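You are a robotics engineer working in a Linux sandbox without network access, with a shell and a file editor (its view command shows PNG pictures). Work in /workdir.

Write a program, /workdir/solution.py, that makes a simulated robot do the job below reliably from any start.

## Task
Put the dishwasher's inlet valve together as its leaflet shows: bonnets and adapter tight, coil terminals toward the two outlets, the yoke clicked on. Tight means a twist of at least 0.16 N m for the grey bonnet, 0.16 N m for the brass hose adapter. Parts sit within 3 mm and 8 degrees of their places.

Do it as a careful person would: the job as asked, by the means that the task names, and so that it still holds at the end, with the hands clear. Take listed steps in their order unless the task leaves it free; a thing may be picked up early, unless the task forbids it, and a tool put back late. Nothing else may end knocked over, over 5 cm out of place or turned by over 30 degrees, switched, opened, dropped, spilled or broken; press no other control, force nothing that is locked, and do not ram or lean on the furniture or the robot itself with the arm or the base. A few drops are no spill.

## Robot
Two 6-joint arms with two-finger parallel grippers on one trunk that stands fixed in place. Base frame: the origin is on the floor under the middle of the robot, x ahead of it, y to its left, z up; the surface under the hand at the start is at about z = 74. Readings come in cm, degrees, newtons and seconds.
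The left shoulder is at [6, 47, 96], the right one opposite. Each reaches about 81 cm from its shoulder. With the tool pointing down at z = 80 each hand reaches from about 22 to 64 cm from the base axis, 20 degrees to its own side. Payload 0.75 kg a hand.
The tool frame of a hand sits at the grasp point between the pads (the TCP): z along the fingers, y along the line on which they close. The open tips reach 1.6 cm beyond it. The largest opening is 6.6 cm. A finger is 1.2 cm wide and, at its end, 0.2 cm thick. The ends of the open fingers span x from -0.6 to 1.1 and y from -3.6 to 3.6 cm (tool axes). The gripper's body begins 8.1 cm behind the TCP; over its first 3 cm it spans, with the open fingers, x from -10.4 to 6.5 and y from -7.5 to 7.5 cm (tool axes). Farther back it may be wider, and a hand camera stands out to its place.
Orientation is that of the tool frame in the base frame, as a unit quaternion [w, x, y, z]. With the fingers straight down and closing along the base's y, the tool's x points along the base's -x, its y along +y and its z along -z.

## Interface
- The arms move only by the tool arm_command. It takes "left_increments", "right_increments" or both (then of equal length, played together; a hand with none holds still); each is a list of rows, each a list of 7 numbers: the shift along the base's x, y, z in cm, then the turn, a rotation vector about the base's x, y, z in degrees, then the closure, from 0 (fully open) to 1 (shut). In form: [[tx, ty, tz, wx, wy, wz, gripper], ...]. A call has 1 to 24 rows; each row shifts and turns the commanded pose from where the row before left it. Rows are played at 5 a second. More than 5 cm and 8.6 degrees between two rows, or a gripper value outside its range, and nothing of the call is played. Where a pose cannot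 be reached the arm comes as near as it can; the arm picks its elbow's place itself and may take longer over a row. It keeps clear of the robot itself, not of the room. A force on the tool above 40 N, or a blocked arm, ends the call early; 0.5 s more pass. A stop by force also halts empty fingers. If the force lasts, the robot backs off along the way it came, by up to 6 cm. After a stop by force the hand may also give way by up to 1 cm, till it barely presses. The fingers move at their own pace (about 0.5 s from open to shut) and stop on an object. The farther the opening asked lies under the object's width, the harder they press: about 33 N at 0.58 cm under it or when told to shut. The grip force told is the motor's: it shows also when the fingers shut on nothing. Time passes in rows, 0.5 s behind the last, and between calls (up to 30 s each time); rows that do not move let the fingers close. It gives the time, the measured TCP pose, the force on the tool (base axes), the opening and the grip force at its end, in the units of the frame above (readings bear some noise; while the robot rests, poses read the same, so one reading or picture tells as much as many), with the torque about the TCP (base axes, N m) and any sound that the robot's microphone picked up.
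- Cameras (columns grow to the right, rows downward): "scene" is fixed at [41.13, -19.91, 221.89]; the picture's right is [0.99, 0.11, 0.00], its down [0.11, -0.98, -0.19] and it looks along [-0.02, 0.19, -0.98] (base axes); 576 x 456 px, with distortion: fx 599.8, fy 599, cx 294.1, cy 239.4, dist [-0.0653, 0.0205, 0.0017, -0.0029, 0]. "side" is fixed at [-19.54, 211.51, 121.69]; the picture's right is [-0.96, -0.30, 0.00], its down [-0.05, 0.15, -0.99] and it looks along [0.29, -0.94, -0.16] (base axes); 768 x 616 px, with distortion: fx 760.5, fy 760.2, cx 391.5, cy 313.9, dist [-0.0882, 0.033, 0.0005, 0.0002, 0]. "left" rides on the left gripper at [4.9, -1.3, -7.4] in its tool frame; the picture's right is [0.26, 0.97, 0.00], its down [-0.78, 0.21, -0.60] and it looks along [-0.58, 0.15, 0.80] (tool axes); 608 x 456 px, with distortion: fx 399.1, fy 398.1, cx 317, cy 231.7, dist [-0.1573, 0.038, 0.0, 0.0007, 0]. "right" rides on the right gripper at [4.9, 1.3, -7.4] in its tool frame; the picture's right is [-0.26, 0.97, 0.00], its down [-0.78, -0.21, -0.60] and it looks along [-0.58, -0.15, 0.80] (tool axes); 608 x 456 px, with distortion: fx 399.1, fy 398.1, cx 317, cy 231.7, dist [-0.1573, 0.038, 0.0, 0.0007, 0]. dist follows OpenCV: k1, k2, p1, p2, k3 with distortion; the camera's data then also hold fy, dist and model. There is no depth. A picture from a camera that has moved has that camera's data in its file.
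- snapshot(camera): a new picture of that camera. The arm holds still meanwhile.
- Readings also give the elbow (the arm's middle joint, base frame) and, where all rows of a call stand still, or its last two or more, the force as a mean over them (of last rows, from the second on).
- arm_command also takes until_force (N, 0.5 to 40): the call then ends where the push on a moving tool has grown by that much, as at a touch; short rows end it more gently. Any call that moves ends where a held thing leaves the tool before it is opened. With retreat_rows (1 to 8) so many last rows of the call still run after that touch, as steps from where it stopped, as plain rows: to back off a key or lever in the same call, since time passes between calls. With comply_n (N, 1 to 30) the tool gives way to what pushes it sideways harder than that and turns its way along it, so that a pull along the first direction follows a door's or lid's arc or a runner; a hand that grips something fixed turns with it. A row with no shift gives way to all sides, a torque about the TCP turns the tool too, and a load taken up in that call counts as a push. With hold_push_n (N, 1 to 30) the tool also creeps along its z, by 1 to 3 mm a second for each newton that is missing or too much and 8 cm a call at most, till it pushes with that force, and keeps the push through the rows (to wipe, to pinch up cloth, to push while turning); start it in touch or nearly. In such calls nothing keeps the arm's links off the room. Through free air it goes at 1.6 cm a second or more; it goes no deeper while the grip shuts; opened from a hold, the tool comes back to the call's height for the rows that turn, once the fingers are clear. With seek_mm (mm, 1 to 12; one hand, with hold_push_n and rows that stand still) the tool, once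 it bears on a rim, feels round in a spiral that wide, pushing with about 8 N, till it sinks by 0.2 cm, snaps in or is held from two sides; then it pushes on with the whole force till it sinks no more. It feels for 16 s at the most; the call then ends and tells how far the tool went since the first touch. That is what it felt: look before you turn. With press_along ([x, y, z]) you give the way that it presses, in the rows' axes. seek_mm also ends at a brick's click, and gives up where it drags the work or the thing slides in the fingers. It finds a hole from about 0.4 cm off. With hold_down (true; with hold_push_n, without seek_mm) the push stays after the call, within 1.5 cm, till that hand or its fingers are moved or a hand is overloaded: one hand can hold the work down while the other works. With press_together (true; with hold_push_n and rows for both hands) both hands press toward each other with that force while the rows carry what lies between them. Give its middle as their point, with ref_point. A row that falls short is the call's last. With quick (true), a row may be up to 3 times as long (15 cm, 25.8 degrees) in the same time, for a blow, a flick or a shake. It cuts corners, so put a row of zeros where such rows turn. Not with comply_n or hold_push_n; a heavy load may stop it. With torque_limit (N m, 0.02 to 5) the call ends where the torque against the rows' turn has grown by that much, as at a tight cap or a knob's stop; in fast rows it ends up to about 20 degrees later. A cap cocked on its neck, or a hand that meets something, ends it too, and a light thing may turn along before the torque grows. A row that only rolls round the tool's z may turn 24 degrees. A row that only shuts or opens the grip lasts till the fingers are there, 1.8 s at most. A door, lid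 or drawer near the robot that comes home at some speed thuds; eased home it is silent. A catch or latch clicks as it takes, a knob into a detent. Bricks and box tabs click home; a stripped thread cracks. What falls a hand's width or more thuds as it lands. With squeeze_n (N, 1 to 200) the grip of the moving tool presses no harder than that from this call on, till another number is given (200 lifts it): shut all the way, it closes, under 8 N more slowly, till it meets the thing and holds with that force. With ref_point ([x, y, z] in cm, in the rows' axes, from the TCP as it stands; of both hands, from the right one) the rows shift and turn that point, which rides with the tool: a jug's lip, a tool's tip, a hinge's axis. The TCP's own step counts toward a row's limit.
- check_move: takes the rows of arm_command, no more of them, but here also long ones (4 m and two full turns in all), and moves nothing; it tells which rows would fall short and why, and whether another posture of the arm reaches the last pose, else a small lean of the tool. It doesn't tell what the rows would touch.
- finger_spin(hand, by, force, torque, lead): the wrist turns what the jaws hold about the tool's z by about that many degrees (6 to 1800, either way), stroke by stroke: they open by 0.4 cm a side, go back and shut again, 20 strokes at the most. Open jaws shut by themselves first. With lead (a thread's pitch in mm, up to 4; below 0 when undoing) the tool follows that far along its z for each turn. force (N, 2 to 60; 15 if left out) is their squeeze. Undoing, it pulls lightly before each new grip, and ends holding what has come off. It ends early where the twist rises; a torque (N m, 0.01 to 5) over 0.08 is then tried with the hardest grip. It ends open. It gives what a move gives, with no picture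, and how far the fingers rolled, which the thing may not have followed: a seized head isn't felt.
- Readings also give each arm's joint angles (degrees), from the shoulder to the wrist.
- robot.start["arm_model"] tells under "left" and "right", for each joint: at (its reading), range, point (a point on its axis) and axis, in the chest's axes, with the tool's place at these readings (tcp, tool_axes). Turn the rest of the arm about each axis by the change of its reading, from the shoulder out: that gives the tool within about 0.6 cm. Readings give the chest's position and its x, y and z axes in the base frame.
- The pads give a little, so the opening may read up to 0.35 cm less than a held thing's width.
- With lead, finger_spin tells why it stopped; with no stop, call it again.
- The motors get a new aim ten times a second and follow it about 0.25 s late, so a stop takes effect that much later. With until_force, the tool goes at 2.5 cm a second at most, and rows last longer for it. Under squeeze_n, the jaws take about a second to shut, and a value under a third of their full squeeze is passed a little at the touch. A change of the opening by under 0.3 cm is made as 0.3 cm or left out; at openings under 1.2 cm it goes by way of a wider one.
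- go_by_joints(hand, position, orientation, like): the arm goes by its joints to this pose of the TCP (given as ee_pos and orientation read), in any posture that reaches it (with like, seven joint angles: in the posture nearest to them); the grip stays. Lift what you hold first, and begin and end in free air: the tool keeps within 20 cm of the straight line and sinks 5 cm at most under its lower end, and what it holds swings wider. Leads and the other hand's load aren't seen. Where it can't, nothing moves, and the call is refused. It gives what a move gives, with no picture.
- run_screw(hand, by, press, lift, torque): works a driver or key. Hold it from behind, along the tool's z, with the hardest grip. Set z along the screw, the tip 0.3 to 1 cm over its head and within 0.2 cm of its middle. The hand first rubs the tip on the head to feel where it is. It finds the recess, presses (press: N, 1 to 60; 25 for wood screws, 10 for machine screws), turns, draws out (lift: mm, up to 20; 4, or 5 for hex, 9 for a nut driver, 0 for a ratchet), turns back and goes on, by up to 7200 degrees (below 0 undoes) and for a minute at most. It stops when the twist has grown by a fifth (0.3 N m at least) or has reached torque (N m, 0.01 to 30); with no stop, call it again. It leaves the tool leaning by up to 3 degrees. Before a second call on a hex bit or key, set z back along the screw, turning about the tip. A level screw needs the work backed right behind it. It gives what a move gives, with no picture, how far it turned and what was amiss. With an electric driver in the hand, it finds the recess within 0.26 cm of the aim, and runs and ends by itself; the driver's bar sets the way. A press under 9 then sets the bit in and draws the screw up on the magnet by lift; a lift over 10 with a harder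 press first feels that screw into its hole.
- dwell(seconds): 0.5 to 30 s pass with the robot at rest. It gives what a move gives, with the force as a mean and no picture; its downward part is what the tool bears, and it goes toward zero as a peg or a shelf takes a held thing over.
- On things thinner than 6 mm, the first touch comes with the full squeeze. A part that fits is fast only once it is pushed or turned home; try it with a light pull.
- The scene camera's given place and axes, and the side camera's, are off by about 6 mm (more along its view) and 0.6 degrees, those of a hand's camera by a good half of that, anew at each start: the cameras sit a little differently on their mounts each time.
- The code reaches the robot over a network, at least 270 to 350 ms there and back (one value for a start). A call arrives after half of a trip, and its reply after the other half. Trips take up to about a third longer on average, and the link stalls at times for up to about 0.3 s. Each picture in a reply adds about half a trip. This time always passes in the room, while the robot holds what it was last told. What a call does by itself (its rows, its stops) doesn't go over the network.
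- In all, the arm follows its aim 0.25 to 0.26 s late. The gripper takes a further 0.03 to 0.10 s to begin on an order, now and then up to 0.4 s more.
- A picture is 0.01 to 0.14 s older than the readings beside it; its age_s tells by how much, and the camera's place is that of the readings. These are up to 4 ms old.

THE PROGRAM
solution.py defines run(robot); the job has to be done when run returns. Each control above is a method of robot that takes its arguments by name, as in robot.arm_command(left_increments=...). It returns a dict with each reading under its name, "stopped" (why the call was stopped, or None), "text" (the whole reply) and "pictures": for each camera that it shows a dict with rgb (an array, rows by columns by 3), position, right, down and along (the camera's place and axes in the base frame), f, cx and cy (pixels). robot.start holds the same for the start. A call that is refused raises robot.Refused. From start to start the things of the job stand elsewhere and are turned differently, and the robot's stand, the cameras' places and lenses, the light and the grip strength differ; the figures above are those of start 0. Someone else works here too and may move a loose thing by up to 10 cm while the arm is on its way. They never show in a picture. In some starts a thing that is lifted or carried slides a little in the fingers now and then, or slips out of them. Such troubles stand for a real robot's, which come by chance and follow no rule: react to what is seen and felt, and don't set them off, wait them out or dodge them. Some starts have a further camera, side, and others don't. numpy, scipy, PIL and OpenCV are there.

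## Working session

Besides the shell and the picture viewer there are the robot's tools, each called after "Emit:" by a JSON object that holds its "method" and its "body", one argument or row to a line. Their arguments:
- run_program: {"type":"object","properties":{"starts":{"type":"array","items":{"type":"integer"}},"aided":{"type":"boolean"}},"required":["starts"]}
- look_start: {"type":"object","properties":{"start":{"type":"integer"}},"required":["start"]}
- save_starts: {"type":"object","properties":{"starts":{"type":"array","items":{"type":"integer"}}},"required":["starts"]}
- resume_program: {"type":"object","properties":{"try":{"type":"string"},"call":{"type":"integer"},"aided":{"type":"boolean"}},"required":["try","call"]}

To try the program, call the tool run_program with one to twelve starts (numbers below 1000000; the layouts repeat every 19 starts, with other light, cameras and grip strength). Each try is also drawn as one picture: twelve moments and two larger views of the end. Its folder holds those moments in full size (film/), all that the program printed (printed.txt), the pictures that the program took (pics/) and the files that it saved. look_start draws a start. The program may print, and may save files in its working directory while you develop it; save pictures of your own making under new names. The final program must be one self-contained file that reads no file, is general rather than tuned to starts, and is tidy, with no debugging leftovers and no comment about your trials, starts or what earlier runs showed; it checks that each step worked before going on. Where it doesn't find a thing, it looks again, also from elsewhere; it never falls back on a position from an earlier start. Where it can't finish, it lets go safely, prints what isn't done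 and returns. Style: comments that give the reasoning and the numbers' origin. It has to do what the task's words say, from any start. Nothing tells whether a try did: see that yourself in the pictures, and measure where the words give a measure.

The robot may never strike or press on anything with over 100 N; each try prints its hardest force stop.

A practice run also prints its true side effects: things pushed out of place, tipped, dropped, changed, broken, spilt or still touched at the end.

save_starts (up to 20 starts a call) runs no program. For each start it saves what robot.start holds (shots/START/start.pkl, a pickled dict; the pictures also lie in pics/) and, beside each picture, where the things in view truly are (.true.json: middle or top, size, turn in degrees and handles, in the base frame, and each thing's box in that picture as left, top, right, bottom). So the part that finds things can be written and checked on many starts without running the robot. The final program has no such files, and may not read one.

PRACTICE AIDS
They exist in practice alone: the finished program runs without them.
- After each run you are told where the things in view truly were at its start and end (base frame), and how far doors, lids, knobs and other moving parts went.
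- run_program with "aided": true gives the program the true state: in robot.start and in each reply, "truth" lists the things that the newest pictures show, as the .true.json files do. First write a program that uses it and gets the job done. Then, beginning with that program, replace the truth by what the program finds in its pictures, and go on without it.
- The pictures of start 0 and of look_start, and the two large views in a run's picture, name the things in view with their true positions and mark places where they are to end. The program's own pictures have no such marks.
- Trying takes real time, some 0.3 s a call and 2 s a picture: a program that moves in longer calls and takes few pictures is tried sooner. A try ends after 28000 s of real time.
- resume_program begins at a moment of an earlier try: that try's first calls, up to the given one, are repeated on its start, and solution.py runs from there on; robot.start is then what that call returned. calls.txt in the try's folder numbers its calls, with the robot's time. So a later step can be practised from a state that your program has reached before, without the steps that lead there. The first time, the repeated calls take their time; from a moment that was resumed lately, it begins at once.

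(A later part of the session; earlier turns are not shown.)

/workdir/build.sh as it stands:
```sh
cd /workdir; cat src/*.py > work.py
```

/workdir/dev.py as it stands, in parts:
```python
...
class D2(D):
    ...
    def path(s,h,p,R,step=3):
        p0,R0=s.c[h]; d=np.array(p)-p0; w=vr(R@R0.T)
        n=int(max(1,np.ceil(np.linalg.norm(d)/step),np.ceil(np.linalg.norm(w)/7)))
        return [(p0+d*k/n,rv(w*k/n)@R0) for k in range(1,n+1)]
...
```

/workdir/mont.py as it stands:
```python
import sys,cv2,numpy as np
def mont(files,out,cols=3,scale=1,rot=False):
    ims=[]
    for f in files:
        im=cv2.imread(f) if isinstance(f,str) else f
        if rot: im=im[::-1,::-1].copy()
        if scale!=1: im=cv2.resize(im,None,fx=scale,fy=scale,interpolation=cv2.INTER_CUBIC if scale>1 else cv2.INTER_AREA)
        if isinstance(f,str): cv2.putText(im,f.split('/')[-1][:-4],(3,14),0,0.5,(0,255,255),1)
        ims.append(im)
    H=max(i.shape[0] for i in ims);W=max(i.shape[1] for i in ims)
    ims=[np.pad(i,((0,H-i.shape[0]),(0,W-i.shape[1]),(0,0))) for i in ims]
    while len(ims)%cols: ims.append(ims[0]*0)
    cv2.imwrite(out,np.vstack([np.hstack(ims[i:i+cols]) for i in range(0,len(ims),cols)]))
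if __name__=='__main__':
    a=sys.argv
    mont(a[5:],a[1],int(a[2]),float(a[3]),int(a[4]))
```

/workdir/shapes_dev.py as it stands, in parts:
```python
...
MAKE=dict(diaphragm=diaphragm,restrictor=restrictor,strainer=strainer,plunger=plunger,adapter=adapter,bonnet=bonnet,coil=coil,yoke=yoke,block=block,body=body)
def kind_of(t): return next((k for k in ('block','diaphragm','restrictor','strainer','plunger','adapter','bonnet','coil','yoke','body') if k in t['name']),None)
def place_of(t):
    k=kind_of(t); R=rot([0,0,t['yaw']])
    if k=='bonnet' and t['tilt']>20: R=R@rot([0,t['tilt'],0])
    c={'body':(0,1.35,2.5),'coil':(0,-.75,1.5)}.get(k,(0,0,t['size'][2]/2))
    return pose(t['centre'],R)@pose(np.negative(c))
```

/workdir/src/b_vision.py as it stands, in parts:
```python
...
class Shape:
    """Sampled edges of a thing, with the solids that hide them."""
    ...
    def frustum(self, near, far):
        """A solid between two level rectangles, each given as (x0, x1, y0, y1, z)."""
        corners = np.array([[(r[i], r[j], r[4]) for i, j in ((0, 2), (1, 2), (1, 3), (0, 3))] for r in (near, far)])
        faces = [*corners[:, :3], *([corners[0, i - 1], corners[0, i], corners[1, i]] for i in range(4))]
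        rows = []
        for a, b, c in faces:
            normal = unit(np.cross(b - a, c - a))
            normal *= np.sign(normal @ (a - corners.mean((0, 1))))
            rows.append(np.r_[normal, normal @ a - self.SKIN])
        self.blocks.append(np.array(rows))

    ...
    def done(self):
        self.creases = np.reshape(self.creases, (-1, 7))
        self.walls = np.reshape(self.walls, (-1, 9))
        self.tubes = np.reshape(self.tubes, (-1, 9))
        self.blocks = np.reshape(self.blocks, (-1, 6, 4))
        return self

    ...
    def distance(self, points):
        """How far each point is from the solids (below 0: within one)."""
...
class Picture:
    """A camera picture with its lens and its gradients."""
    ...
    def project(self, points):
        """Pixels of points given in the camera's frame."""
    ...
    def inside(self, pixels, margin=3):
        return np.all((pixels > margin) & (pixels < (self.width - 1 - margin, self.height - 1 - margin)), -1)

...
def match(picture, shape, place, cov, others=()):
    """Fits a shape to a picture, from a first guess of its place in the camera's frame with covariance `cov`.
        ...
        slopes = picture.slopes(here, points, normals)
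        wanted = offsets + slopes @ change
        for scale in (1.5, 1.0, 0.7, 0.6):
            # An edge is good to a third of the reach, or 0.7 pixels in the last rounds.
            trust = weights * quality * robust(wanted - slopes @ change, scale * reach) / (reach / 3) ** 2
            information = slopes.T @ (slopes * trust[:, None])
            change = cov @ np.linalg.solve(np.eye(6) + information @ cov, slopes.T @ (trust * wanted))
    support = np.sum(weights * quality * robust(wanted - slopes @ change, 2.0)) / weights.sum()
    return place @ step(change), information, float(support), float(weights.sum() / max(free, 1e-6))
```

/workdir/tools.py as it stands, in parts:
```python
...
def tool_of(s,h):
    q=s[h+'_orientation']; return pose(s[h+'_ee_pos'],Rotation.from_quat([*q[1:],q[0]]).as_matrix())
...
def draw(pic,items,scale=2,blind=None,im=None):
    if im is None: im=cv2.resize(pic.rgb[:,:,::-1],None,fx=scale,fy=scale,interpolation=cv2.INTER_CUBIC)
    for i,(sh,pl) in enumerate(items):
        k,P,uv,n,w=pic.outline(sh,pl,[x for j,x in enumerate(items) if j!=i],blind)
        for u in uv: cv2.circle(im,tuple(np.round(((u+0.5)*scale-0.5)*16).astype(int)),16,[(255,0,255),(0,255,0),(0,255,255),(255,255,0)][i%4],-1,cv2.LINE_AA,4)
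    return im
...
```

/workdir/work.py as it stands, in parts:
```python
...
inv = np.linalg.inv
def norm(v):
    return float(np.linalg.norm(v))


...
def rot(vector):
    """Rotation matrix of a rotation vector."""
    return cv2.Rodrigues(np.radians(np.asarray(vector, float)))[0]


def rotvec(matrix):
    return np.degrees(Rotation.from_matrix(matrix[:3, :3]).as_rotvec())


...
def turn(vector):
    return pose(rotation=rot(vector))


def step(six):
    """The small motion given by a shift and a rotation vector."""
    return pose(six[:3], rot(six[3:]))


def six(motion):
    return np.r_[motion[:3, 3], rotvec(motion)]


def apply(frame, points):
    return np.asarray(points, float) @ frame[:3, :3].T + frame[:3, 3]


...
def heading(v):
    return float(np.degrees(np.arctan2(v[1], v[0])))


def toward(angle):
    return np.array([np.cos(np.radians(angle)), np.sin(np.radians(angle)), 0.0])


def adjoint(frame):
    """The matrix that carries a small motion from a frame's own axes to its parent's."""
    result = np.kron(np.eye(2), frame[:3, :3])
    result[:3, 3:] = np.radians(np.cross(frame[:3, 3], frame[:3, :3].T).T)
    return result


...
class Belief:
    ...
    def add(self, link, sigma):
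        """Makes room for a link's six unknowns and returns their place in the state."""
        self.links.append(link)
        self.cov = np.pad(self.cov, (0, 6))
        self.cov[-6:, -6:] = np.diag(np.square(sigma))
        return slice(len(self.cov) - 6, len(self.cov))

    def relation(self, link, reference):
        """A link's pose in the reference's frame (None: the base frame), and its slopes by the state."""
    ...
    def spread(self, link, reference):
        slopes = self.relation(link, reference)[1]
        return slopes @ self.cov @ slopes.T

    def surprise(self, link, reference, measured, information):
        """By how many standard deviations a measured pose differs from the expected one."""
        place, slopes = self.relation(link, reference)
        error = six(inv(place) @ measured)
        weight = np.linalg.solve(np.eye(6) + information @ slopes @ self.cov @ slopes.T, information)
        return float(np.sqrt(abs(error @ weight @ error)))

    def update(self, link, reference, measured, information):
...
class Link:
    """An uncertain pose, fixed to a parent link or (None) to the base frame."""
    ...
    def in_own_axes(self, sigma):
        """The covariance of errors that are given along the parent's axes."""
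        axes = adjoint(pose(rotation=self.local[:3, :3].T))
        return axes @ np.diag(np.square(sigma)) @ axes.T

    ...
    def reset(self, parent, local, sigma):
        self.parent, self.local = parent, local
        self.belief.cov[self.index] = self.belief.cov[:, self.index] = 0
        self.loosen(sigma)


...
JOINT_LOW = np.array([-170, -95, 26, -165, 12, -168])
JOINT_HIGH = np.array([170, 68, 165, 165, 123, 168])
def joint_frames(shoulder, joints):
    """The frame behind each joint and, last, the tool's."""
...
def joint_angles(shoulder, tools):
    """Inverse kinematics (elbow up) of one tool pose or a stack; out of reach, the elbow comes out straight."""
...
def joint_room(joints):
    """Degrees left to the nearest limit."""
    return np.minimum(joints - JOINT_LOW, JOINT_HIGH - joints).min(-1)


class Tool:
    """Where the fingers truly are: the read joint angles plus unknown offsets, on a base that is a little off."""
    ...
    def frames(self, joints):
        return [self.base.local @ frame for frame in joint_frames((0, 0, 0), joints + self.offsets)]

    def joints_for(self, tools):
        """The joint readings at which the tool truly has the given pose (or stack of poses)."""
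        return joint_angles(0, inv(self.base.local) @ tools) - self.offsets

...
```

View /workdir/v/a.png

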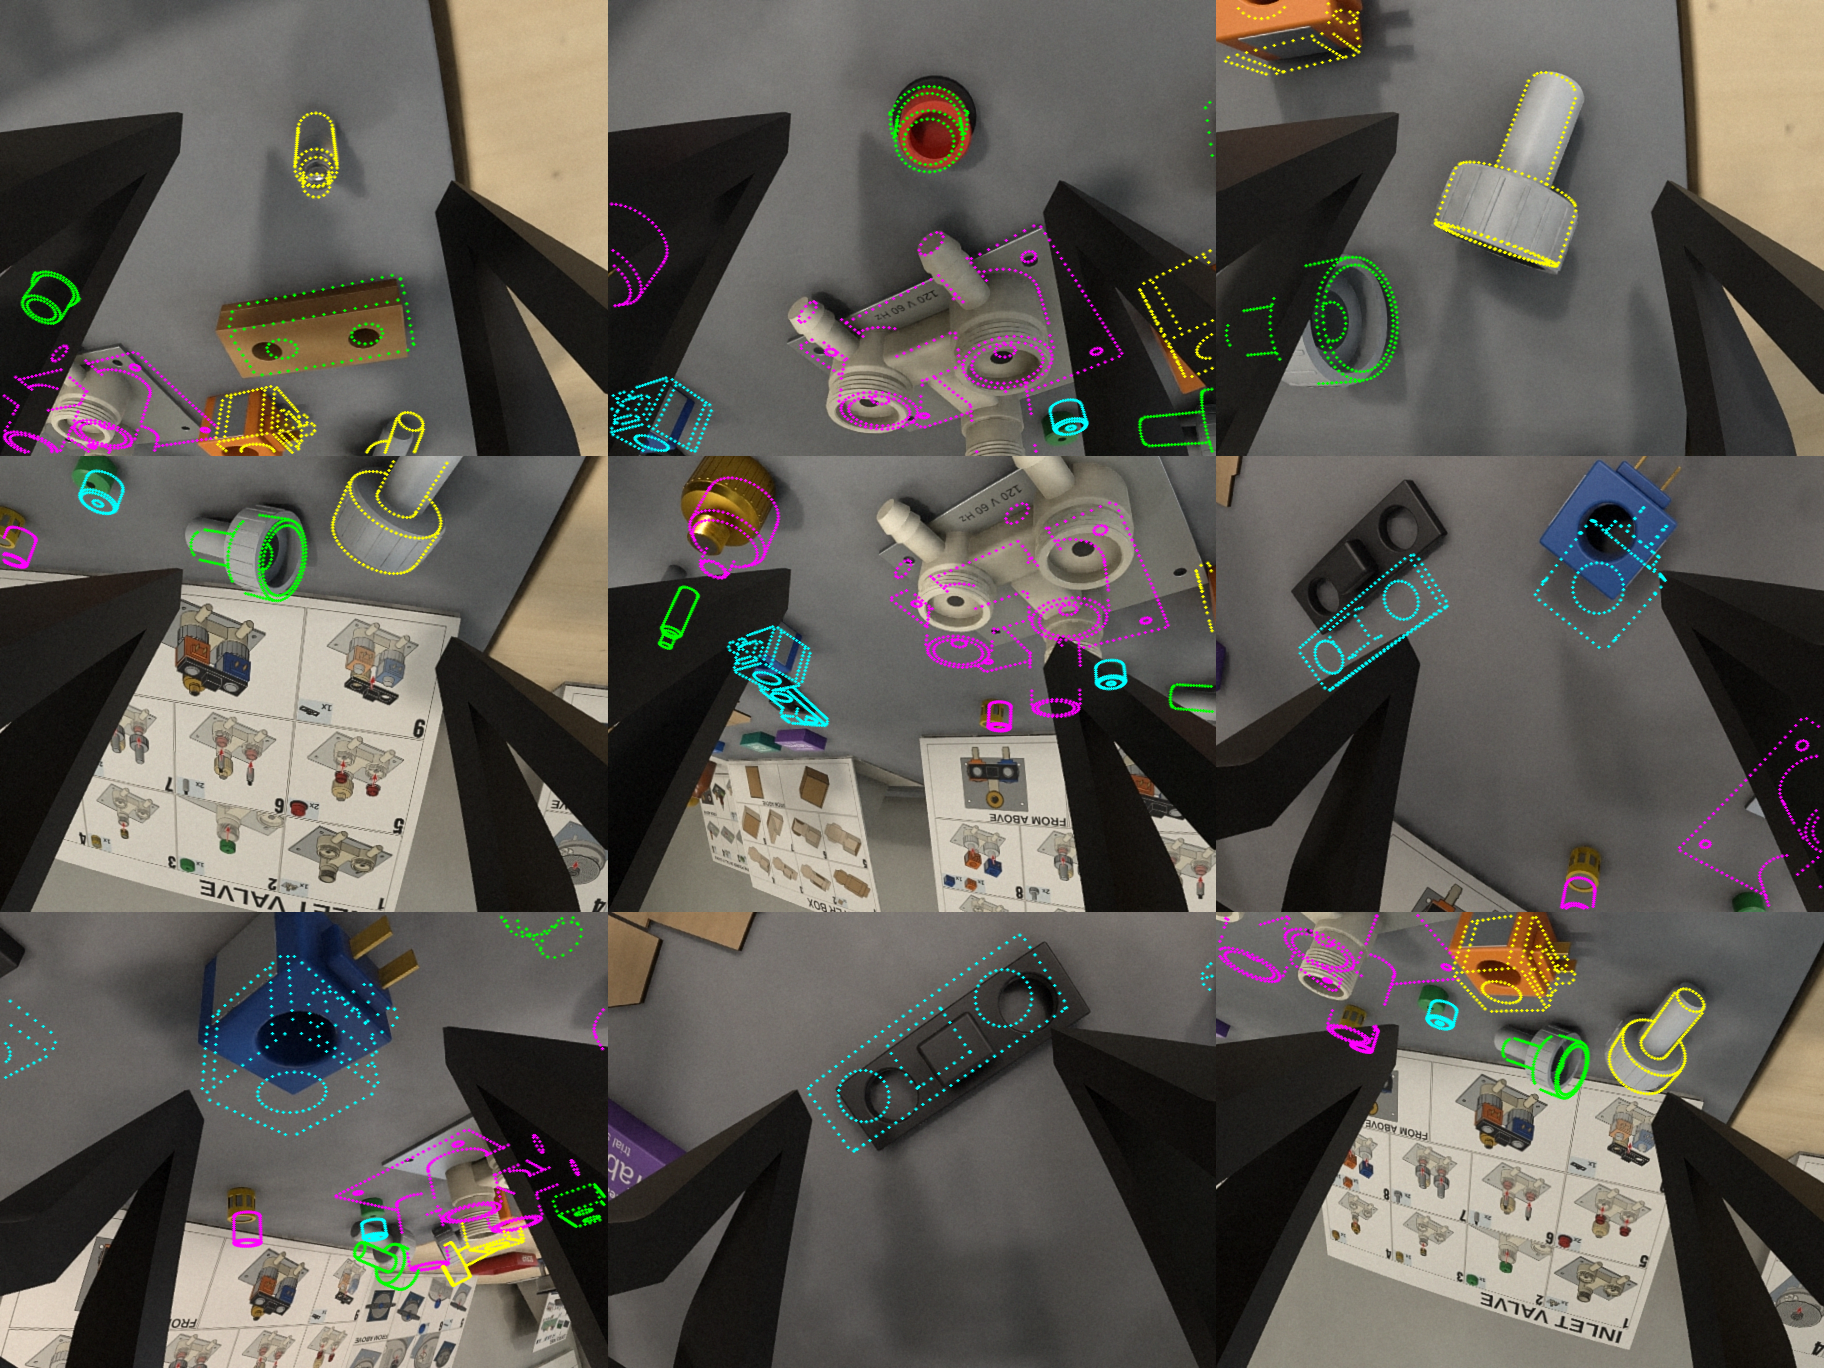

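```bash
cd /workdir && cat > src/f_arm.py <<'E'


SHOULDERS = {"left": (6.0, 47.0, 96.0), "right": (6.0, -47.0, 96.0)}
# The hand cameras as the robot reports them in the tool frame (shift, rotation vector).
MOUNTS = {"left": (4.87, -1.28, -7.38, -31.17, -23.98, 72.45), "right": (4.86, 1.28, -7.32, -25.69, -33.34, 100.85)}
WIDEST = 6.6
TIP = 1.69  # the fingertips' z in the tool frame
# Friction keeps each moving joint this many degrees behind its command.
PLAY = np.array([0.25, 0.5, 0.35, 0.12, 0.12, 0.2])


def finger_section(side, width, depth):
    """A finger's cross-section (x0, x1, y0, y1, z) at a depth behind its tip; it tapers toward the tip."""
    return (-0.12 - 0.36 * depth, 0.86 + 0.2 * depth,
            side * (width / 2 + 0.015), side * (width / 2 + 0.23 + 0.425 * depth), TIP - depth)


def finger_shape(width):
    shape = Shape()
    for side in (-1, 1):
        near, far = finger_section(side, width, 0), finger_section(side, width, 9)
        shape.frustum(near, far)
        shape.line((0.05, near[2], TIP), (0.65, near[2], TIP), weight=4)
        for corner, depth in (((1, 3, 4), 2.2), ((0, 2, 4), 3.5)):
            shape.line(np.take(finger_section(side, width, 0.15), corner),
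                       np.take(finger_section(side, width, depth), corner))
    return shape.done()


def hand_points(width):
    """Points all over the hand, to keep it clear of things."""
    points = []
    for side in (-1, 1):
        for depth in (0, 0.4, 0.8, 1.3, 1.9, 2.6, 3.5, 4.6, 6, 7.5, 9):
            x0, x1, y0, y1, z = finger_section(side, width, depth)
            points += [(x, y, z) for x in np.linspace(x0, x1, 3 + (depth > 2)) for y in (y0, (y0 + y1) / 2, y1)]
    points += [(x, y, -8.1) for x in np.linspace(-10.4, 6.5, 8) for y in np.linspace(-7.5, 7.5, 7)]
    points += [(x, y, z) for x in (-10.4, 6.5) for y in (-7.5, 0, 7.5) for z in (-11, -14)]
    points += [(x, y, z) for x in (-4, 4) for y in (-4, 4) for z in (-18, -23)]
    return np.array(points + [(x, y, -7.2) for x in (3.5, 6.5) for y in (-2.5, 0, 2.5)])


class Arm:
    """Moves one arm. All poses given to it are true ones; the filter's model turns them into readings."""

    def __init__(self, robot, name, belief):
        self.robot, self.name = robot, name
        self.shoulder = np.array(SHOULDERS[name])
        self.tool = Tool(belief, self.shoulder)
        self.camera = Link(belief, self.tool, step(MOUNTS[name]), (0.4, 0.4, 0.4, 0.4, 0.4, 0.4))
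        self.read(robot.start)
        self.command = self.joints.copy()  # the commanded pose, as joint angles
        self.bias = np.zeros(6)            # command less reading, apart from the friction
        self.closure = 0.0
        self.held = None

    @property
    def joints(self):
        return self.tool.joints

    @property
    def pose(self):
        return self.tool.pose

    def read(self, reply):
        w, x, y, z = reply[self.name + "_orientation"]
        tool = pose(reply[self.name + "_ee_pos"], Rotation.from_quat([x, y, z, w]).as_matrix())
        self.tool.joints = joint_angles(self.shoulder, tool)
        self.width = reply[self.name + "_gripper_width"]
        self.force = np.array(reply[self.name + "_force"])
        self.torque = np.array(reply[self.name + "_wrist_torque"])
        self.reply = reply

    def snapshot(self):
        picture = Picture(self.robot.snapshot(camera=self.name)["pictures"][self.name])
        # The camera's place is a later reading than the last move's, and the arm creeps in between.
        self.tool.joints = joint_angles(self.shoulder, picture.given @ inv(step(MOUNTS[self.name])))
        return picture

    def send(self, commands, **options):
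        """Plays commanded joint angles, one row each. Returns why it was stopped, or None."""
        tools = [joint_frames(self.shoulder, joints)[-1] for joints in [self.command, *commands]]
        rows = [[*(b[:3, 3] - a[:3, 3]), *rotvec(b @ inv(a)), self.closure] for a, b in zip(tools, tools[1:])]
        for first in range(0, len(rows), 24):
            self.read(self.robot.arm_command(**{self.name + "_increments": rows[first:first + 24]}, **options))
            if self.reply["stopped"]:
                self.command = self.joints.copy()
                return self.reply["stopped"]
        self.command = commands[-1]
        return None

    def follow(self, path, rest=1, **options):
        """Follows a path of joint readings, leading each joint by its friction."""
        lead, last, commands = self.command - self.joints, self.joints, []
        for joints in path:
            share = np.clip(np.abs(joints - last) / 0.1, 0, 1)
            lead = lead + share * (self.bias + PLAY * np.sign(joints - last) - lead)
            commands.append(joints + lead)
            last = joints
        moved = np.abs(path[-1] - [self.joints, *path][-min(4, len(path) + 1)]) > 0.4
        stopped = self.send(commands + commands[-1:] * rest, **options)
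        if not stopped and not options:
            self.bias += 0.7 * moved * (path[-1] - self.joints)
        return stopped

    def paced(self, corners, pace):
        """Rows along straight joint-space legs, at most `pace` cm or twice as many degrees apart, eased at the ends."""
        dense = np.array([corners[0], *(q for a, b in zip(corners, corners[1:]) for q in np.linspace(a, b, 13)[1:])])
        tools = [joint_frames(self.shoulder, joints)[-1] for joints in dense]
        moves = [six(inv(a) @ b) for a, b in zip(tools, tools[1:])]
        length = np.cumsum([0, *(max(norm(m[:3]), norm(m[3:]) / 2) + 1e-6 for m in moves)])
        count = int(length[-1] / pace) + 1
        strides = np.r_[0.4, np.ones(count), 0.5, 0.2] if count > 2 else np.ones(count)
        marks = np.cumsum(strides) / strides.sum() * length[-1]
        return np.stack([np.interp(marks, length, column) for column in dense.T], 1)

    def line(self, goal, pace=1.0, start=None):
        """The joint path along a straight line to a pose."""
        start = self.pose if start is None else start
        move, spin = goal[:3, 3] - start[:3, 3], rotvec(goal @ inv(start))
        count = int(max(norm(move) / pace, norm(spin) / 5)) + 1
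        return self.tool.joints_for(np.array([pose(start[:3, 3] + s * move, rot(s * spin) @ start[:3, :3])
                                              for s in np.arange(1, count + 1) / count]))

    def slide(self, goal, pace=1.0, **options):
        return self.follow(self.line(goal, pace), **options)

    def grip(self, width, **options):
        self.closure = float(np.clip(1 - width / WIDEST, 0, 1))
        self.send([self.command], **options)
E
cat > src/g_bench.py <<'E'


# ----------------------------------------------------------------------------
# What stands on the bench, and keeping track of it
# ----------------------------------------------------------------------------
TABLE = 74.0


class Thing(Link):
    def __init__(self, belief, kind, place, doubt=1.0):
        super().__init__(belief, None, place, np.zeros(6))
        self.kind, self.shape = kind, kind.shape
        self.support = self.in_view = 0.0
        self.put(place, doubt)

    def put(self, place, doubt):
        """Declares the thing to be resting on the table, within about `doubt` cm of a place."""
        self.reset(None, place, self.rest_sigma(doubt, place))

    def rest_sigma(self, doubt, place):
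        spins = not self.kind.round or abs(place[2, 2]) < 0.9
        return doubt, doubt, 0.01, 0.1, 0.1, min(doubt * 40 / self.kind.size, 8) if spins else 0.1


class Bench:
    def __init__(self, robot):
        self.belief = Belief()
        self.arms = {name: Arm(robot, name, self.belief) for name in SHOULDERS}
        self.things = []
        self.frontier = lambda y: np.full(np.shape(y), np.inf)

    def in_front(self, arm, thing=None):
        """Shapes and places, in the camera's frame, of all that may hide a thing."""
        back = inv(arm.camera.pose)
        return [(finger_shape(arm.width), inv(arm.camera.local))] + [
            (other.shape, back @ other.pose) for other in self.things if other is not thing]

    def measure(self, arm, picture, thing, slack):
        """Matches a thing near its expected place, allowing it to have strayed by `slack` (sigmas in its parent)."""
        place = self.belief.relation(thing, arm.camera)[0]
        cov = 2 * self.belief.spread(thing, arm.camera) + thing.in_own_axes(slack) + reading_noise(place)
        place, information, support, in_view = match(picture, thing.shape, place, cov, self.in_front(arm, thing))
        return place, np.linalg.solve(np.eye(6) + information @ reading_noise(place), information), support, in_view

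    def clearance(self, tool, width, ignore=(), held=None):
        """The least distance of a hand, and of what it holds, from the table, the leaflets and the things."""
        points = hand_points(width)
        if held is not None:
            points = np.r_[points, apply(held.local, held.shape.creases[::3, :3])]
        points = apply(tool, points)
        least = min(points[:, 2].min() - TABLE, np.min(self.frontier(points[:, 1]) - points[:, 0]))
        for thing in self.things:
            if thing is not held and thing not in ignore:
                local = apply(inv(thing.pose), points)
                local = local[np.linalg.norm(local, axis=1) < thing.kind.size + 3]
                if len(local):
                    least = min(least, thing.shape.distance(local).min())
        return least

    def travel(self, arm, goal):
        """Takes a hand to a pose in free air, over whatever is in the way. Says whether there was a way."""
        start = arm.pose
        if joint_room(arm.tool.joints_for(goal)) < 0:
            return False
        ends = [self.clearance(tool, arm.width, held=arm.held) for tool in (start, goal)]
        for rise in (0, 1.5, 3, 5, 8, 12, 17):
            # Rising also draws the hand in, which keeps it within reach and off the leaflet.
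            over = [pose(rise * (Z - 0.3 * toward(heading(tool[:3, 3] - arm.shoulder)))) @ tool for tool in (start, goal)]
            corners = [arm.joints, *np.clip(arm.tool.joints_for(np.array(over)), JOINT_LOW, JOINT_HIGH),
                       arm.tool.joints_for(goal)]
            tools = [arm.tool.frames(joints)[-1] for joints in arm.paced(corners, 1.5)]
            # Near its ends a path needn't be clearer than they are.
            if all(self.clearance(tool, arm.width, held=arm.held) >= min(
                    2.0, *(gap - 0.2 + 0.3 * norm(tool[:3, 3] - end[:3, 3]) for gap, end in zip(ends, (start, goal))))
                   for tool in tools):
                return not arm.follow(arm.paced(corners, 2.2 if arm.held else 3.2), rest=2)
        return False


def reading_noise(place):
    """Covariance that the unsteadiness of a camera's read pose (0.15 mm, 0.04 degrees) gives to a place seen."""
    carry = adjoint(inv(place))
    return carry @ np.diag(np.square([0.015] * 3 + [0.04] * 3)) @ carry.T
E
python3 - <<'E'
s=open('/workdir/src/b_vision.py').read()
s=s.replace("    return place @ step(change), information, float(support)","""    # Errors of the model and of shading are shared by neighbouring points: count them as 20 at the most.
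    information *= min(1.0, 20 / max(support * weights.sum(), 1))
    return place @ step(change), information, float(support)""")
open('/workdir/src/b_vision.py','w').write(s)
E
cat > lab.py <<'E'
"""dev harness: recording robot wrapper, truth-based things"""
import pickle,sys,time
from work import *
import work
np.set_printoptions(precision=2,suppress=True,linewidth=170)
from shapes_dev import MAKE,kind_of,place_of
class Rec:
    Refused=Exception
    def __init__(s,robot): s.r=robot; s.start=robot.start; s.log=[]; s.truth=robot.start.get('truth'); s.Refused=robot.Refused; s.n=0
    def __getattr__(s,name):
        def f(**k):
            r=getattr(s.r,name)(**k); s.log.append((name,k,r)); s.n+=1
            if r.get('truth'): s.truth=r['truth']
            return r
        return f
    def save(s): pickle.dump((s.start,s.log),open('log.pkl','wb'))
class K:
    def __init__(s,name): s.name=name; s.shape=MAKE[name](); s.round=name not in('coil','yoke','block','body'); s.size=np.linalg.norm(s.shape.creases[:,:3],axis=1).max()
DOWN=turn([0,180,0])
def aimed(arm,target,dist,tilt,az,roll=0):
    """tool pose: tool axis through target, TCP dist before it; tilt outward along az"""
    R=rot([0,0,az])@rot([0,-tilt,0])@DOWN[:3,:3]@rot([0,0,roll])
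    return pose(np.array(target)-R[:,2]*dist,R)
def park(b,arm):
    s=np.sign(arm.shoulder[1]); b.travel(arm,pose((32,50*s,102))@DOWN)
E
sh build.sh
cat > solution.py <<'E'
import sys; sys.path.insert(0,'/workdir')
from lab import *
def run(robot):
    R=Rec(robot); b=Bench(R); rng=np.random.default_rng(0)
    try:
        for t in R.truth:
            if kind_of(t): b.things.append(Thing(b.belief,K(kind_of(t)),place_of(t),.05))
        far=max(t.pose[0,3] for t in b.things)+4
        b.frontier=lambda y:np.full(np.shape(y),far)
        for name,other in (('left','right'),('right','left')):
            arm=b.arms[name]; park(b,b.arms[other]); n=0
            for t in b.things:
                c=t.pose[:3,3]+Z*1.5
                mine=(c[1]>-3)==(name=='left')
                if not mine and t.kind.name!='body': continue
                got=0
                for k in range(200):
                    hd=heading(c-arm.shoulder)
                    T=aimed(arm,c,rng.uniform(7,11) if t.kind.name!='body' else rng.uniform(10,20),rng.uniform(-10,45),hd+rng.uniform(-70,70),rng.choice([0,0,90,-90,180])+rng.uniform(-30,30))
                    if joint_room(arm.tool.joints_for(T))>6 and b.clearance(T,6.6)>2.9 and b.travel(arm,T):
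                        arm.snapshot(); got+=1
                        if got>=(8 if t.kind.name=='body' else 3): break
                print(name,t.kind.name,got,arm.bias,six(inv(T)@arm.pose))
    finally: R.save()
E
```

```text
(no output)
```

Emit:
{"method": "run_program", "body": {
  "starts": [0,17],
  "aided": true
}}

```text
start 0: the program ran to its end; ended at 313 s after 128 calls; force stops 0; side effects: none; picture: runs/008_start0/film.png
truly, at the start (base frame, cm): inlet valve body middle [40.6, 12.3, 76.5], turned -89.0 degrees; red diaphragm middle [31.3, 17.3, 74.8], turned 175.0 degrees; steel plunger middle [28.5, 31.7, 76.0], turned 86.0 degrees; blue coil middle [35.7, -5.3, 75.5], turned -98.0 degrees; red diaphragm middle [24.3, 15.8, 74.8], turned 96.0 degrees; steel plunger middle [29.3, -5.3, 76.0], turned 122.0 degrees; orange coil middle [44.0, 23.2, 75.5], turned -178.0 degrees; green flow restrictor middle [50.4, 14.1, 74.6], turned -44.0 degrees; yellow strainer middle [53.4, 3.7, 75.0], turned 19.0 degrees; grey bonnet middle [55.0, 20.3, 75.7], turned -84.0 degrees; grey bonnet middle [50.5, 29.5, 75.7], turned 150.0 degrees; black yoke middle [44.6, -14.8, 75.0], turned -29.0 degrees; brass hose adapter middle [28.1, 4.6, 75.9], turned 35.0 degrees; plunger block middle [37.5, 28.8, 74.8], turned -95.0 degrees; brown starter box inner wall middle [36.1, -26.8, 74.1], turned to 0.0 degrees (shut 90.0, open 0.0); brown starter box wall top middle [36.1, -29.3, 74.1], turned to -0.0 degrees (shut 90.0, open 0.0)
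truly, at the end (base frame, cm): inlet valve body middle [40.6, 12.3, 76.5], turned -89.0 degrees; red diaphragm middle [31.3, 17.3, 74.8], turned 175.0 degrees; steel plunger middle [28.5, 31.7, 76.0], turned 86.0 degrees; blue coil middle [35.7, -5.3, 75.5], turned -98.0 degrees; red diaphragm middle [24.3, 15.8, 74.8], turned 96.0 degrees; steel plunger middle [29.3, -5.3, 76.0], turned 122.0 degrees; orange coil middle [44.0, 23.2, 75.5], turned -178.0 degrees; green flow restrictor middle [50.4, 14.1, 74.6], turned -44.0 degrees; yellow strainer middle [53.4, 3.7, 75.0], turned 19.0 degrees; grey bonnet middle [55.0, 20.3, 75.7], turned -84.0 degrees; grey bonnet middle [50.5, 29.5, 75.7], turned 150.0 degrees; black yoke middle [44.6, -14.8, 75.0], turned -29.0 degrees; brass hose adapter middle [28.1, 4.6, 75.9], turned 35.0 degrees; brown starter box inner wall middle [36.1, -26.8, 74.1], turned to 0.0 degrees (shut 90.0, open 0.0); brown starter box wall top middle [36.1, -29.3, 74.1], turned to -0.0 degrees (shut 90.0, open 0.0); brown starter box front wall middle [36.1, -31.9, 74.1], turned to -0.0 degrees (shut 90.0, open 0.0)
truly, parts that move: brown starter box inner wall turns from 90 (shut) to 0 (open) degrees: 0 at the start, 0 to 0 on the way, 0 at the end; brown starter box wall top turns from 90 (shut) to 0 (open) degrees: -0 at the start, -0 to -0 on the way, -0 at the end; brown starter box back wall turns from 90 (shut) to 0 (open) degrees: -0 at the start, -0 to -0 on the way, -0 at the end; brown starter box right back ear turns from 90 (shut) to 0 (open) degrees: 0 at the start, 0 to 0 on the way, 0 at the end; brown starter box front wall turns from 90 (shut) to 0 (open) degrees: -0 at the start, -0 to -0 on the way, -0 at the end; brown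 starter box right front ear turns from 90 (shut) to 0 (open) degrees: -0 at the start, -0 to -0 on the way, -0 at the end; brown starter box left front ear turns from 90 (shut) to 0 (open) degrees: -0 at the start, -0 to -0 on the way, -0 at the end
left body 8 [-0.4  -0.51 -0.3   1.27 -0.09 -1.5 ] [ 0.07 -0.17  0.15  0.61  0.1  -0.09]
left diaphragm 3 [ 0.18 -0.15 -0.36 -0.55  0.17  1.03] [ 0.08 -0.08  0.   -0.59 -0.89  1.14]
left plunger 3 [ 0.62  0.45 -0.39 -1.75 -0.43  2.31] [ 0.14 -0.02 -0.05  0.24 -1.32 -0.37]
left diaphragm 3 [ 0.19  0.45  0.54 -3.5  -1.53  3.55] [-0.27  0.3   0.12 -0.8  -1.73  0.75]
left coil 3 [-0.13 -0.15 -0.99  0.16  0.59 -0.44] [ 0.02  0.12  0.07 -0.42 -0.95  0.01]
left restrictor 3 [-0.37 -0.92  0.85  1.64 -0.03 -1.64] [ 0.06 -0.06  0.32 -0.43 -0.36 -0.46]
left strainer 3 [ 0.03 -0.59 -0.77 -0.53 -2.04  0.31] [ 0.26 -0.57  0.34  1.9  -1.53  0.27]
left bonnet 3 [-0.47 -0.49  0.12  1.78 -0.2  -0.19] [ 0.35 -0.13  0.    0.07 -1.43 -0.62]
left bonnet 3 [ 0.25 -0.42 -0.95 -2.17  0.37  2.18] [ 0.22  0.22 -0.03 -0.1  -0.03 -0.07]
left adapter 3 [-0.33 -0.39 -0.8   1.07  0.1  -0.96] [-0.03  0.14  0.03  0.18 -0.18 -0.12]
left block 3 [-0.11  0.12 -0.58  0.13  0.16  0.92] [-0.11 -0.11 -0.07 -0.23 -0.8   0.06]
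right body 8 [-0.47 -1.49  2.13  1.05 -2.35 -0.34] [-0.22 -0.1  -0.05 -0.25 -1.37 -0.5 ]
right coil 3 [-0.32 -0.17  2.06 -0.94 -0.6  -0.26] [ 0.24  0.53  0.36 -2.69 -1.35  0.21]
right plunger 3 [ 0.35  0.46 -0.2  -1.85 -0.66  1.59] [ 0.27  0.06 -0.01 -0.57  0.8  -0.24]
right yoke 3 [-0.34  0.3  -0.23  1.03 -0.19 -0.87] [-0.16 -0.   -0.02 -0.31  0.48 -0.44]

start 17: the program crashed; ended at 60 s after 23 calls; force stops 0; side effects: none; picture: runs/008_start17/film.png
truly, at the start (base frame, cm): inlet valve body middle [38.5, 0.6, 76.5], turned -134.0 degrees; red diaphragm middle [30.6, 16.9, 74.8], turned 17.0 degrees; steel plunger middle [48.9, 22.2, 76.0], turned 10.0 degrees; blue coil middle [30.9, -30.3, 75.5], turned 166.0 degrees; red diaphragm middle [58.6, 16.9, 74.8], turned -55.0 degrees; steel plunger middle [47.8, 15.0, 76.0], turned 74.0 degrees; orange coil middle [36.9, -15.0, 75.5], turned 138.0 degrees; green flow restrictor middle [47.2, -10.9, 74.6], turned -18.0 degrees; yellow strainer middle [55.3, -13.3, 75.0], turned 75.0 degrees; grey bonnet middle [52.8, 5.2, 75.7], turned -80.0 degrees; grey bonnet middle [52.0, -2.6, 75.7], turned -159.0 degrees; black yoke middle [56.0, -19.0, 75.0], turned -179.0 degrees; brass hose adapter middle [54.6, -24.1, 75.9], turned 96.0 degrees; plunger block middle [42.3, 15.2, 74.8], turned -94.0 degrees; brown starter box inner wall middle [41.1, -36.8, 74.1], turned to 0.0 degrees (shut 90.0, open 0.0); brown starter box wall top middle [41.1, -39.3, 74.1], turned to -0.0 degrees (shut 90.0, open 0.0)
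truly, at the end (base frame, cm): inlet valve body middle [38.5, 0.6, 76.5], turned -134.0 degrees; red diaphragm middle [30.6, 16.9, 74.8], turned 17.0 degrees; steel plunger middle [48.9, 22.2, 76.0], turned 10.0 degrees; blue coil middle [30.9, -30.3, 75.5], turned 166.0 degrees; red diaphragm middle [58.6, 16.9, 74.8], turned -55.0 degrees; steel plunger middle [47.8, 15.0, 76.0], turned 74.0 degrees; orange coil middle [36.9, -15.0, 75.5], turned 138.0 degrees; green flow restrictor middle [47.2, -10.9, 74.6], turned -18.0 degrees; yellow strainer middle [55.3, -13.3, 75.0], turned 75.0 degrees; grey bonnet middle [52.8, 5.2, 75.7], turned -80.0 degrees; grey bonnet middle [52.0, -2.6, 75.7], turned -159.0 degrees; black yoke middle [56.0, -19.0, 75.0], turned -179.0 degrees; brass hose adapter middle [54.6, -24.1, 75.9], turned 96.0 degrees; plunger block middle [42.3, 15.2, 74.8], turned -94.0 degrees; brown starter box right side middle [29.7, -51.3, 74.1], turned to 0.0 degrees (shut 90.0, open 0.0); brown starter box right front ear middle [29.7, -41.6, 74.1], turned to -0.0 degrees (shut 90.0, open 0.0)
truly, parts that move: brown starter box inner wall turns from 90 (shut) to 0 (open) degrees: 0 at the start, 0 to 0 on the way, 0 at the end; brown starter box wall top turns from 90 (shut) to 0 (open) degrees: -0 at the start, -0 to -0 on the way, -0 at the end; brown starter box right side turns from 90 (shut) to 0 (open) degrees: 0 at the start, 0 to 0 on the way, 0 at the end; brown starter box right front ear turns from 90 (shut) to 0 (open) degrees: -0 at the start, -0 to -0 on the way, -0 at the end
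left body 8 [-0.02  0.12  2.13 -3.12 -1.76  3.28] [-0.05  0.17 -0.58  2.41 -0.41 -0.14]
Traceback (most recent call last):
  File "solution.py", line 20, in run
    if joint_room(arm.tool.joints_for(T))>6 and b.clearance(T,6.6)>2.9 and b.travel(arm,T):
                                                                           ~~~~~~~~^^^^^^^
  File "/workdir/work.py", line 770, in travel
    return not arm.follow(arm.paced(corners, 2.2 if arm.held else 3.2), rest=2)
               ~~~~~~~~~~^^^^^^^^^^^^^^^^^^^^^^^^^^^^^^^^^^^^^^^^^^^^^^^^^^^^^^
  File "/workdir/work.py", line 665, in follow
    stopped = self.send(commands + commands[-1:] * rest, **options)
  File "/workdir/work.py", line 649, in send
    self.read(self.robot.arm_command(**{self.name + "_increments": rows[first:first + 24]}, **options))
              ~~~~~~~~~~~~~~~~~~~~~~^^^^^^^^^^^^^^^^^^^^^^^^^^^^^^^^^^^^^^^^^^^^^^^^^^^^^^^^^^^^^^^^^^
  File "/workdir/lab.py", line 12, in f
    r=getattr(s.r,name)(**k); s.log.append((name,k,r)); s.n+=1
Refused: row 1 steps farther than a row can; nothing moved
```

```bash
cd /workdir && cat > lagan.py <<'E'
from tools import *
def lags(run,h):
    st,log=pickle.load(open(f'runs/{run}/log.pkl','rb')); C=tool_of(st,h); out=[]; sh=np.array(SHOULDERS[h]); hist=[]
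    for i,(n,k,r) in enumerate(log):
        if h+'_increments' in k:
            for row in k[h+'_increments']: C=pose(C[:3,3]+row[:3],rot(row[3:6])@C[:3,:3]); hist.append(joint_angles(sh,C))
            T=tool_of(r,h)
            if len(k[h+'_increments'])<24: out.append((C,T,joint_angles(sh,C),joint_angles(sh,T),np.sign(hist[-1]-hist[-min(6,len(hist))]),r))
    return out
if __name__=='__main__':
  for C,T,qc,q,s,r in lags('008_start0','left')[:34]:
    print(q.round(),qc-q-PLAY*s,'|',(C-T)[:3,3],rotvec(inv(T)@C),[l for l in r['text'].split('\n') if not l.startswith(('left','right','chest','t:'))])
E
python3 lagan.py
```

```text
[-42.  26.  81.  -6.  72.  88.] [-0.48 -1.1   0.66  1.03 -1.31 -0.49] | [ 0.06 -0.46  0.32] [-1.68  0.8   0.76] []
[-46.  29.  75.  -1.  79. 132.] [-0.26 -1.73  1.65  0.45 -2.63 -0.37] | [ 0.31 -0.17  0.36] [-1.61  1.87 -0.09] []
[-37.  26.  90. -15.  62.  92.] [-0.47 -1.37  0.67  0.86 -1.56 -0.98] | [ 0.24 -0.04  0.99] [-2.43  0.6  -0.41] []
[-39.   5. 118. -18.  35.  66.] [-0.94 -0.62  0.19  2.41 -1.21 -2.8 ] | [-0.16 -0.28  0.56] [-1.77 -0.01  0.05] []
[-59.  -0. 120.  23.  39. 123.] [-0.33 -1.02  1.15  1.8  -2.27 -1.87] | [-0.22 -0.15  0.54] [-1.47  2.12  0.35] []
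[-39.  13. 113. -20.  36.  39.] [-0.4  -0.61 -0.25  1.48 -0.17 -1.62] | [0.21 0.06 0.74] [-1.11 -0.66  0.02] []
[-50.  14. 111.   2.  51.   1.] [-0.43  0.01 -0.8   0.7   0.49 -0.99] | [ 0.12 -0.5   0.16] [-0.62 -0.04 -0.02] []
[-52.  16. 110.   5.  53. -85.] [ 0.44 -0.23 -0.34 -1.19 -0.39  0.64] | [ 0.16 -0.48  0.1 ] [ 0.75  0.76 -0.43] []
[-44.  16. 119. -13.  38. -56.] [ 0.43  0.   -0.23 -1.15  0.11  1.43] | [0.21 0.05 0.33] [0.85 0.35 0.01] []
[-32.   4. 131.  -3.  48.  12.] [-0.35  0.17 -0.28  0.7  -0.01 -1.04] | [0.06 0.15 0.13] [-0.63 -0.02 -0.18] []
[-52.  -8. 149.  33.  32. -71.] [ 0.2   0.84 -0.43 -0.86 -0.16  0.74] | [-0.13 -0.13 -0.15] [0.25 0.45 0.03] []
[  11.    7.  147.  -56.   51. -112.] [ 0.84  0.38  0.75 -2.29 -0.57  3.13] | [ 0.31  0.18 -0.24] [-0.5   1.73 -0.25] []
[-57.  14. 112.  -4.  57. 143.] [-0.5  -1.14  0.82  0.43 -2.46 -0.58] | [ 0.08 -0.65  0.17] [-1.12  2.24  0.69] []
[-50.   5. 130. -18.  36. -94.] [ 0.72  0.01 -0.01 -2.6  -0.22  3.1 ] | [ 0.16 -0.08  0.29] [ 0.64  1.56 -0.21] []
[ -57.    5.  137.   -9.   21. -135.] [ 0.34 -0.01  0.71 -4.19 -2.07  4.11] | [-0.18 -0.26  0.12] [ 0.33  2.06 -0.03] []
[-12.  29. 110. -55.  47.  27.] [ 0.07 -0.17 -1.07  0.95  0.71 -0.44] | [0.6  0.07 0.28] [ 0.09 -0.01  0.72] []
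[-23.  16. 114. -26.  38.  48.] [-0.52 -0.59 -0.35  1.41 -0.19 -1.63] | [ 0.03 -0.27  0.71] [-1.06 -0.4   0.79] []
[-32.  25.  94.  -1.  59. -30.] [-0.05 -0.03 -1.23 -0.15  0.89 -0.24] | [ 0.31 -0.48  0.37] [ 0.09 -0.06 -0.14] []
[-46.  37.  81.  23.  54.  87.] [-0.28 -1.12  0.95  2.19 -1.51 -2.22] | [ 0.33 -0.4   0.54] [-1.94  1.66 -0.15] []
[-57.  41.  85.  51.  59.  85.] [-0.51 -0.83  1.06  2.48 -0.87 -2.48] | [-0.23 -0.2   0.07] [-0.78  1.86 -0.03] []
[-43.  32.  85.  16.  50.  38.] [-0.34 -0.96  0.24  1.4   0.33 -1.42] | [ 0.39 -0.01  1.47] [-1.79 -0.31 -1.06] []
[-53.  48.  60.  27.  59.  28.] [-0.4  -0.45 -0.71  1.38  0.29 -1.35] | [ 0.09 -0.55  0.74] [-1.61 -0.04 -0.61] []
[-48.  51.  57.  15.  56. 129.] [-0.2  -2.    2.27  1.38 -3.   -1.41] | [ 0.49 -0.19  0.84] [-1.52  2.44 -0.43] []
[-55.  50.  67.  44.  48. -90.] [ 0.15 -1.02 -1.   -1.35  0.47  1.05] | [ 0.06 -0.58  1.8 ] [ 1.29 -0.08 -1.01] []
[-36.  23. 107.  43.  25.  36.] [-0.63 -0.69  0.05  3.97  0.45 -4.55] | [0.25 0.02 1.11] [-2.02  0.81 -0.56] []
[-45.  28. 100.  51.  45.  59.] [-0.48 -0.42  0.25  2.77 -0.16 -3.  ] | [ 0.25 -0.53  0.43] [-1.57  1.54 -0.21] []
[-43.  24. 104.  50.  40. -84.] [ 0.28 -0.55 -0.96 -1.31  0.38  1.03] | [0.35 0.07 1.02] [ 0.5  -0.09 -1.5 ] []
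[ -31.   22.  101.   24.   44. -148.] [ 0.57 -1.13  0.59 -0.73 -2.11  0.74] | [ 0.68 -0.08  1.29] [ 1.57  2.54 -1.21] []
[-34.  16. 119.  57.  25. -81.] [ 0.22 -0.39 -1.12 -2.42  0.42  2.49] | [ 0.74 -0.14  1.26] [ 0.38 -0.77 -0.83] []
[ -52.   16.  132. -117.   20.  118.] [-0.34 -0.25 -0.78  1.7  -0.76 -1.7 ] | [-0.21 -0.14 -0.22] [-0.16  0.84  0.48] []
[-39.  30. 101. -49.  57.  36.] [-0.1  -0.09 -1.05  0.79  0.44 -0.59] | [ 0.52 -0.15  0.17] [-0.36  0.04  0.21] []
[-50.  22. 107. -30.  42.  53.] [-0.42 -0.47 -0.72  1.22  0.07 -1.13] | [-0.02 -0.36  0.83] [-0.96 -0.33  1.12] []
[ -6.   8. 139. -66.  35. 125.] [-0.56 -0.13  0.08 -0.17 -1.41 -0.15] | [0.15 0.2  0.05] [-1.33  0.64  0.16] []
[-28.  19. 111.  -4.  54. -14.] [ 0.06  0.28 -1.02  0.1   0.5   0.16] | [ 0.44 -0.32  0.02] [-0.17  0.01  0.32] []
```

```bash
cd /workdir && python3 - <<'E'
s=open('src/f_arm.py').read()
s=s.replace('''        rows = [[*(b[:3, 3] - a[:3, 3]), *rotvec(b @ inv(a)), self.closure] for a, b in zip(tools, tools[1:])]
''','''        rows = []
        for a, b in zip(tools, tools[1:]):
            move = np.r_[b[:3, 3] - a[:3, 3], rotvec(b @ inv(a))]
            parts = int(max(norm(move[:3]) / 4.9, norm(move[3:]) / 8.5)) + 1
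            rows += [[*(move / parts), self.closure]] * parts
''')
open('src/f_arm.py','w').write(s)
E
sh build.sh
cat > offcal.py <<'E'
from lab import *
from tools import draw,mont
class Fake:
    def __init__(s,st): s.start=st
def load(run):
    st,log=pickle.load(open(f'/workdir/runs/{run}/log.pkl','rb')); P=[]; last=st
    for n,k,r in log:
        if n=='snapshot': P.append((k['camera'],Picture(r['pictures'][k['camera']]),last,r.get('truth')))
        elif 'left_ee_pos' in r: last=r
    return st,P
def setpic(b,h,pic,last):
    arm=b.arms[h]; arm.read(last); arm.tool.joints=joint_angles(arm.shoulder,pic.given@inv(step(MOUNTS[h]))); return arm
def calibrate(run,kinds=('body',),verbose=False,b=None,P=None):
    if P is None: st,P=load(run)
    if b is None:
        b=Bench(Fake(st))
        for t in st['truth']:
            if kind_of(t): b.things.append(Thing(b.belief,K(kind_of(t)),place_of(t),.05))
        b.cov0=b.belief.cov.copy()
    M=[]; done=set()
    for i,(h,pic,last,_) in enumerate(P):
        arm=setpic(b,h,pic,last)
        if h not in done:
            done.add(h); sh=finger_shape(6.6); pl=inv(arm.camera.local)
            pl,inf,s,v=match(pic,sh,pl,b.belief.spread(arm.tool,arm.camera)); M.append((h,i,arm.tool,pl,inf)); b.belief.update(arm.tool,arm.camera,pl,inf)
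            if verbose: print('fingers',s,v,six(arm.camera.local))
        for t in b.things:
            if t.kind.name not in kinds: continue
            pl=b.belief.relation(t,arm.camera)[0]
            if pl[2,3]<3 or norm(pl[:3,3])>35 or not pic.inside(pic.project(pl[:3,3]),-50): continue
            pl,inf,s,v=b.measure(arm,pic,t,np.zeros(6)); z=b.belief.surprise(t,arm.camera,pl,inf)
            if verbose and v>0.3: print(i,t.kind.name,'%.2f %.2f %.1f'%(s,v,z),end=' | ')
            if s>.4 and v>.4: M.append((h,i,t,pl,inf)); b.belief.update(t,arm.camera,pl,inf)
    for it in range(3):
        b.belief.cov=b.cov0.copy()
        for h,i,t,pl,inf in M:
            arm=setpic(b,h,*P[i][1:3]); b.belief.update(t,arm.camera,pl,inf)
    for a in b.arms.values(): print('\n',a.name,a.tool.offsets,six(pose(-a.shoulder)@a.tool.base.local),six(inv(step(MOUNTS[a.name]))@a.camera.local))
    return b,P,M
def overlay(b,P,idx,out='v/a.png',cols=3,scale=1):
    ims=[]
    for i in idx:
        h,pic,last,_=P[i]; arm=setpic(b,h,pic,last); ims.append(draw(pic,b.in_front(arm),scale))
    mont(ims,out,cols)
if __name__=='__main__':
    b,P,M=calibrate('008_start0',verbose=True); overlay(b,P,[0,8,11,17,20,23,26,29,32,35,46,52])
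E
python3 offcal.py
```

```text
fingers 0.49360305080154754 1.0 [  4.77  -1.07  -7.35 -31.27 -23.91  72.64]
0 body 0.80 0.91 0.7 | 1 body 0.82 0.93 3.3 | 2 body 0.85 0.99 1.8 | 3 body 0.82 0.99 2.3 | 4 body 0.29 0.99 1.5 | 5 body 0.83 1.00 1.1 | 6 body 0.84 1.01 3.4 | 7 body 0.83 1.00 3.8 | 8 body 0.84 0.94 1.8 | 9 body 0.82 0.63 3.0 | 10 body 0.81 0.55 1.9 | 11 body 0.79 0.75 3.9 | 15 body 0.58 0.33 1.2 | 18 body 0.73 0.77 1.3 | 20 body 0.80 0.69 2.7 | 21 body 0.72 0.91 2.7 | 22 body 0.72 0.60 2.5 | 24 body 0.88 0.58 1.5 | 26 body 0.92 0.32 1.1 | 27 body 0.82 0.97 1.7 | 32 body 0.77 0.77 0.9 | 35 body 0.64 0.88 2.6 | 36 body 0.72 0.39 0.6 | fingers 0.6412246226206636 1.0 [  4.85   1.25  -7.48 -25.68 -33.37 100.73]
38 body 0.83 0.91 1.0 | 39 body 0.83 1.00 1.1 | 40 body 0.85 1.00 0.8 | 41 body 0.85 1.00 0.8 | 42 body 0.84 1.00 1.4 | 43 body 0.83 1.00 1.3 | 44 body 0.77 0.99 1.2 | 45 body 0.81 0.99 1.1 | 47 body 0.84 0.81 1.7 | 49 body 0.76 0.44 2.6 | 50 body 0.82 0.55 0.7 | 51 body 0.74 1.00 1.0 | 
 left [ 0.16  0.07 -0.74 -0.85  0.5  -1.66] [-0.17  0.06 -0.14  0.11  0.18  0.08] [ 0.09 -0.04  0.42 -0.19  0.08 -0.26]

 right [ 0.11 -0.53  0.12 -1.22  2.49  0.4 ] [ 0.94  0.26 -0.01 -0.49  0.08  0.06] [-0.08  0.08 -0.11 -0.25  0.3  -0.04]
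```

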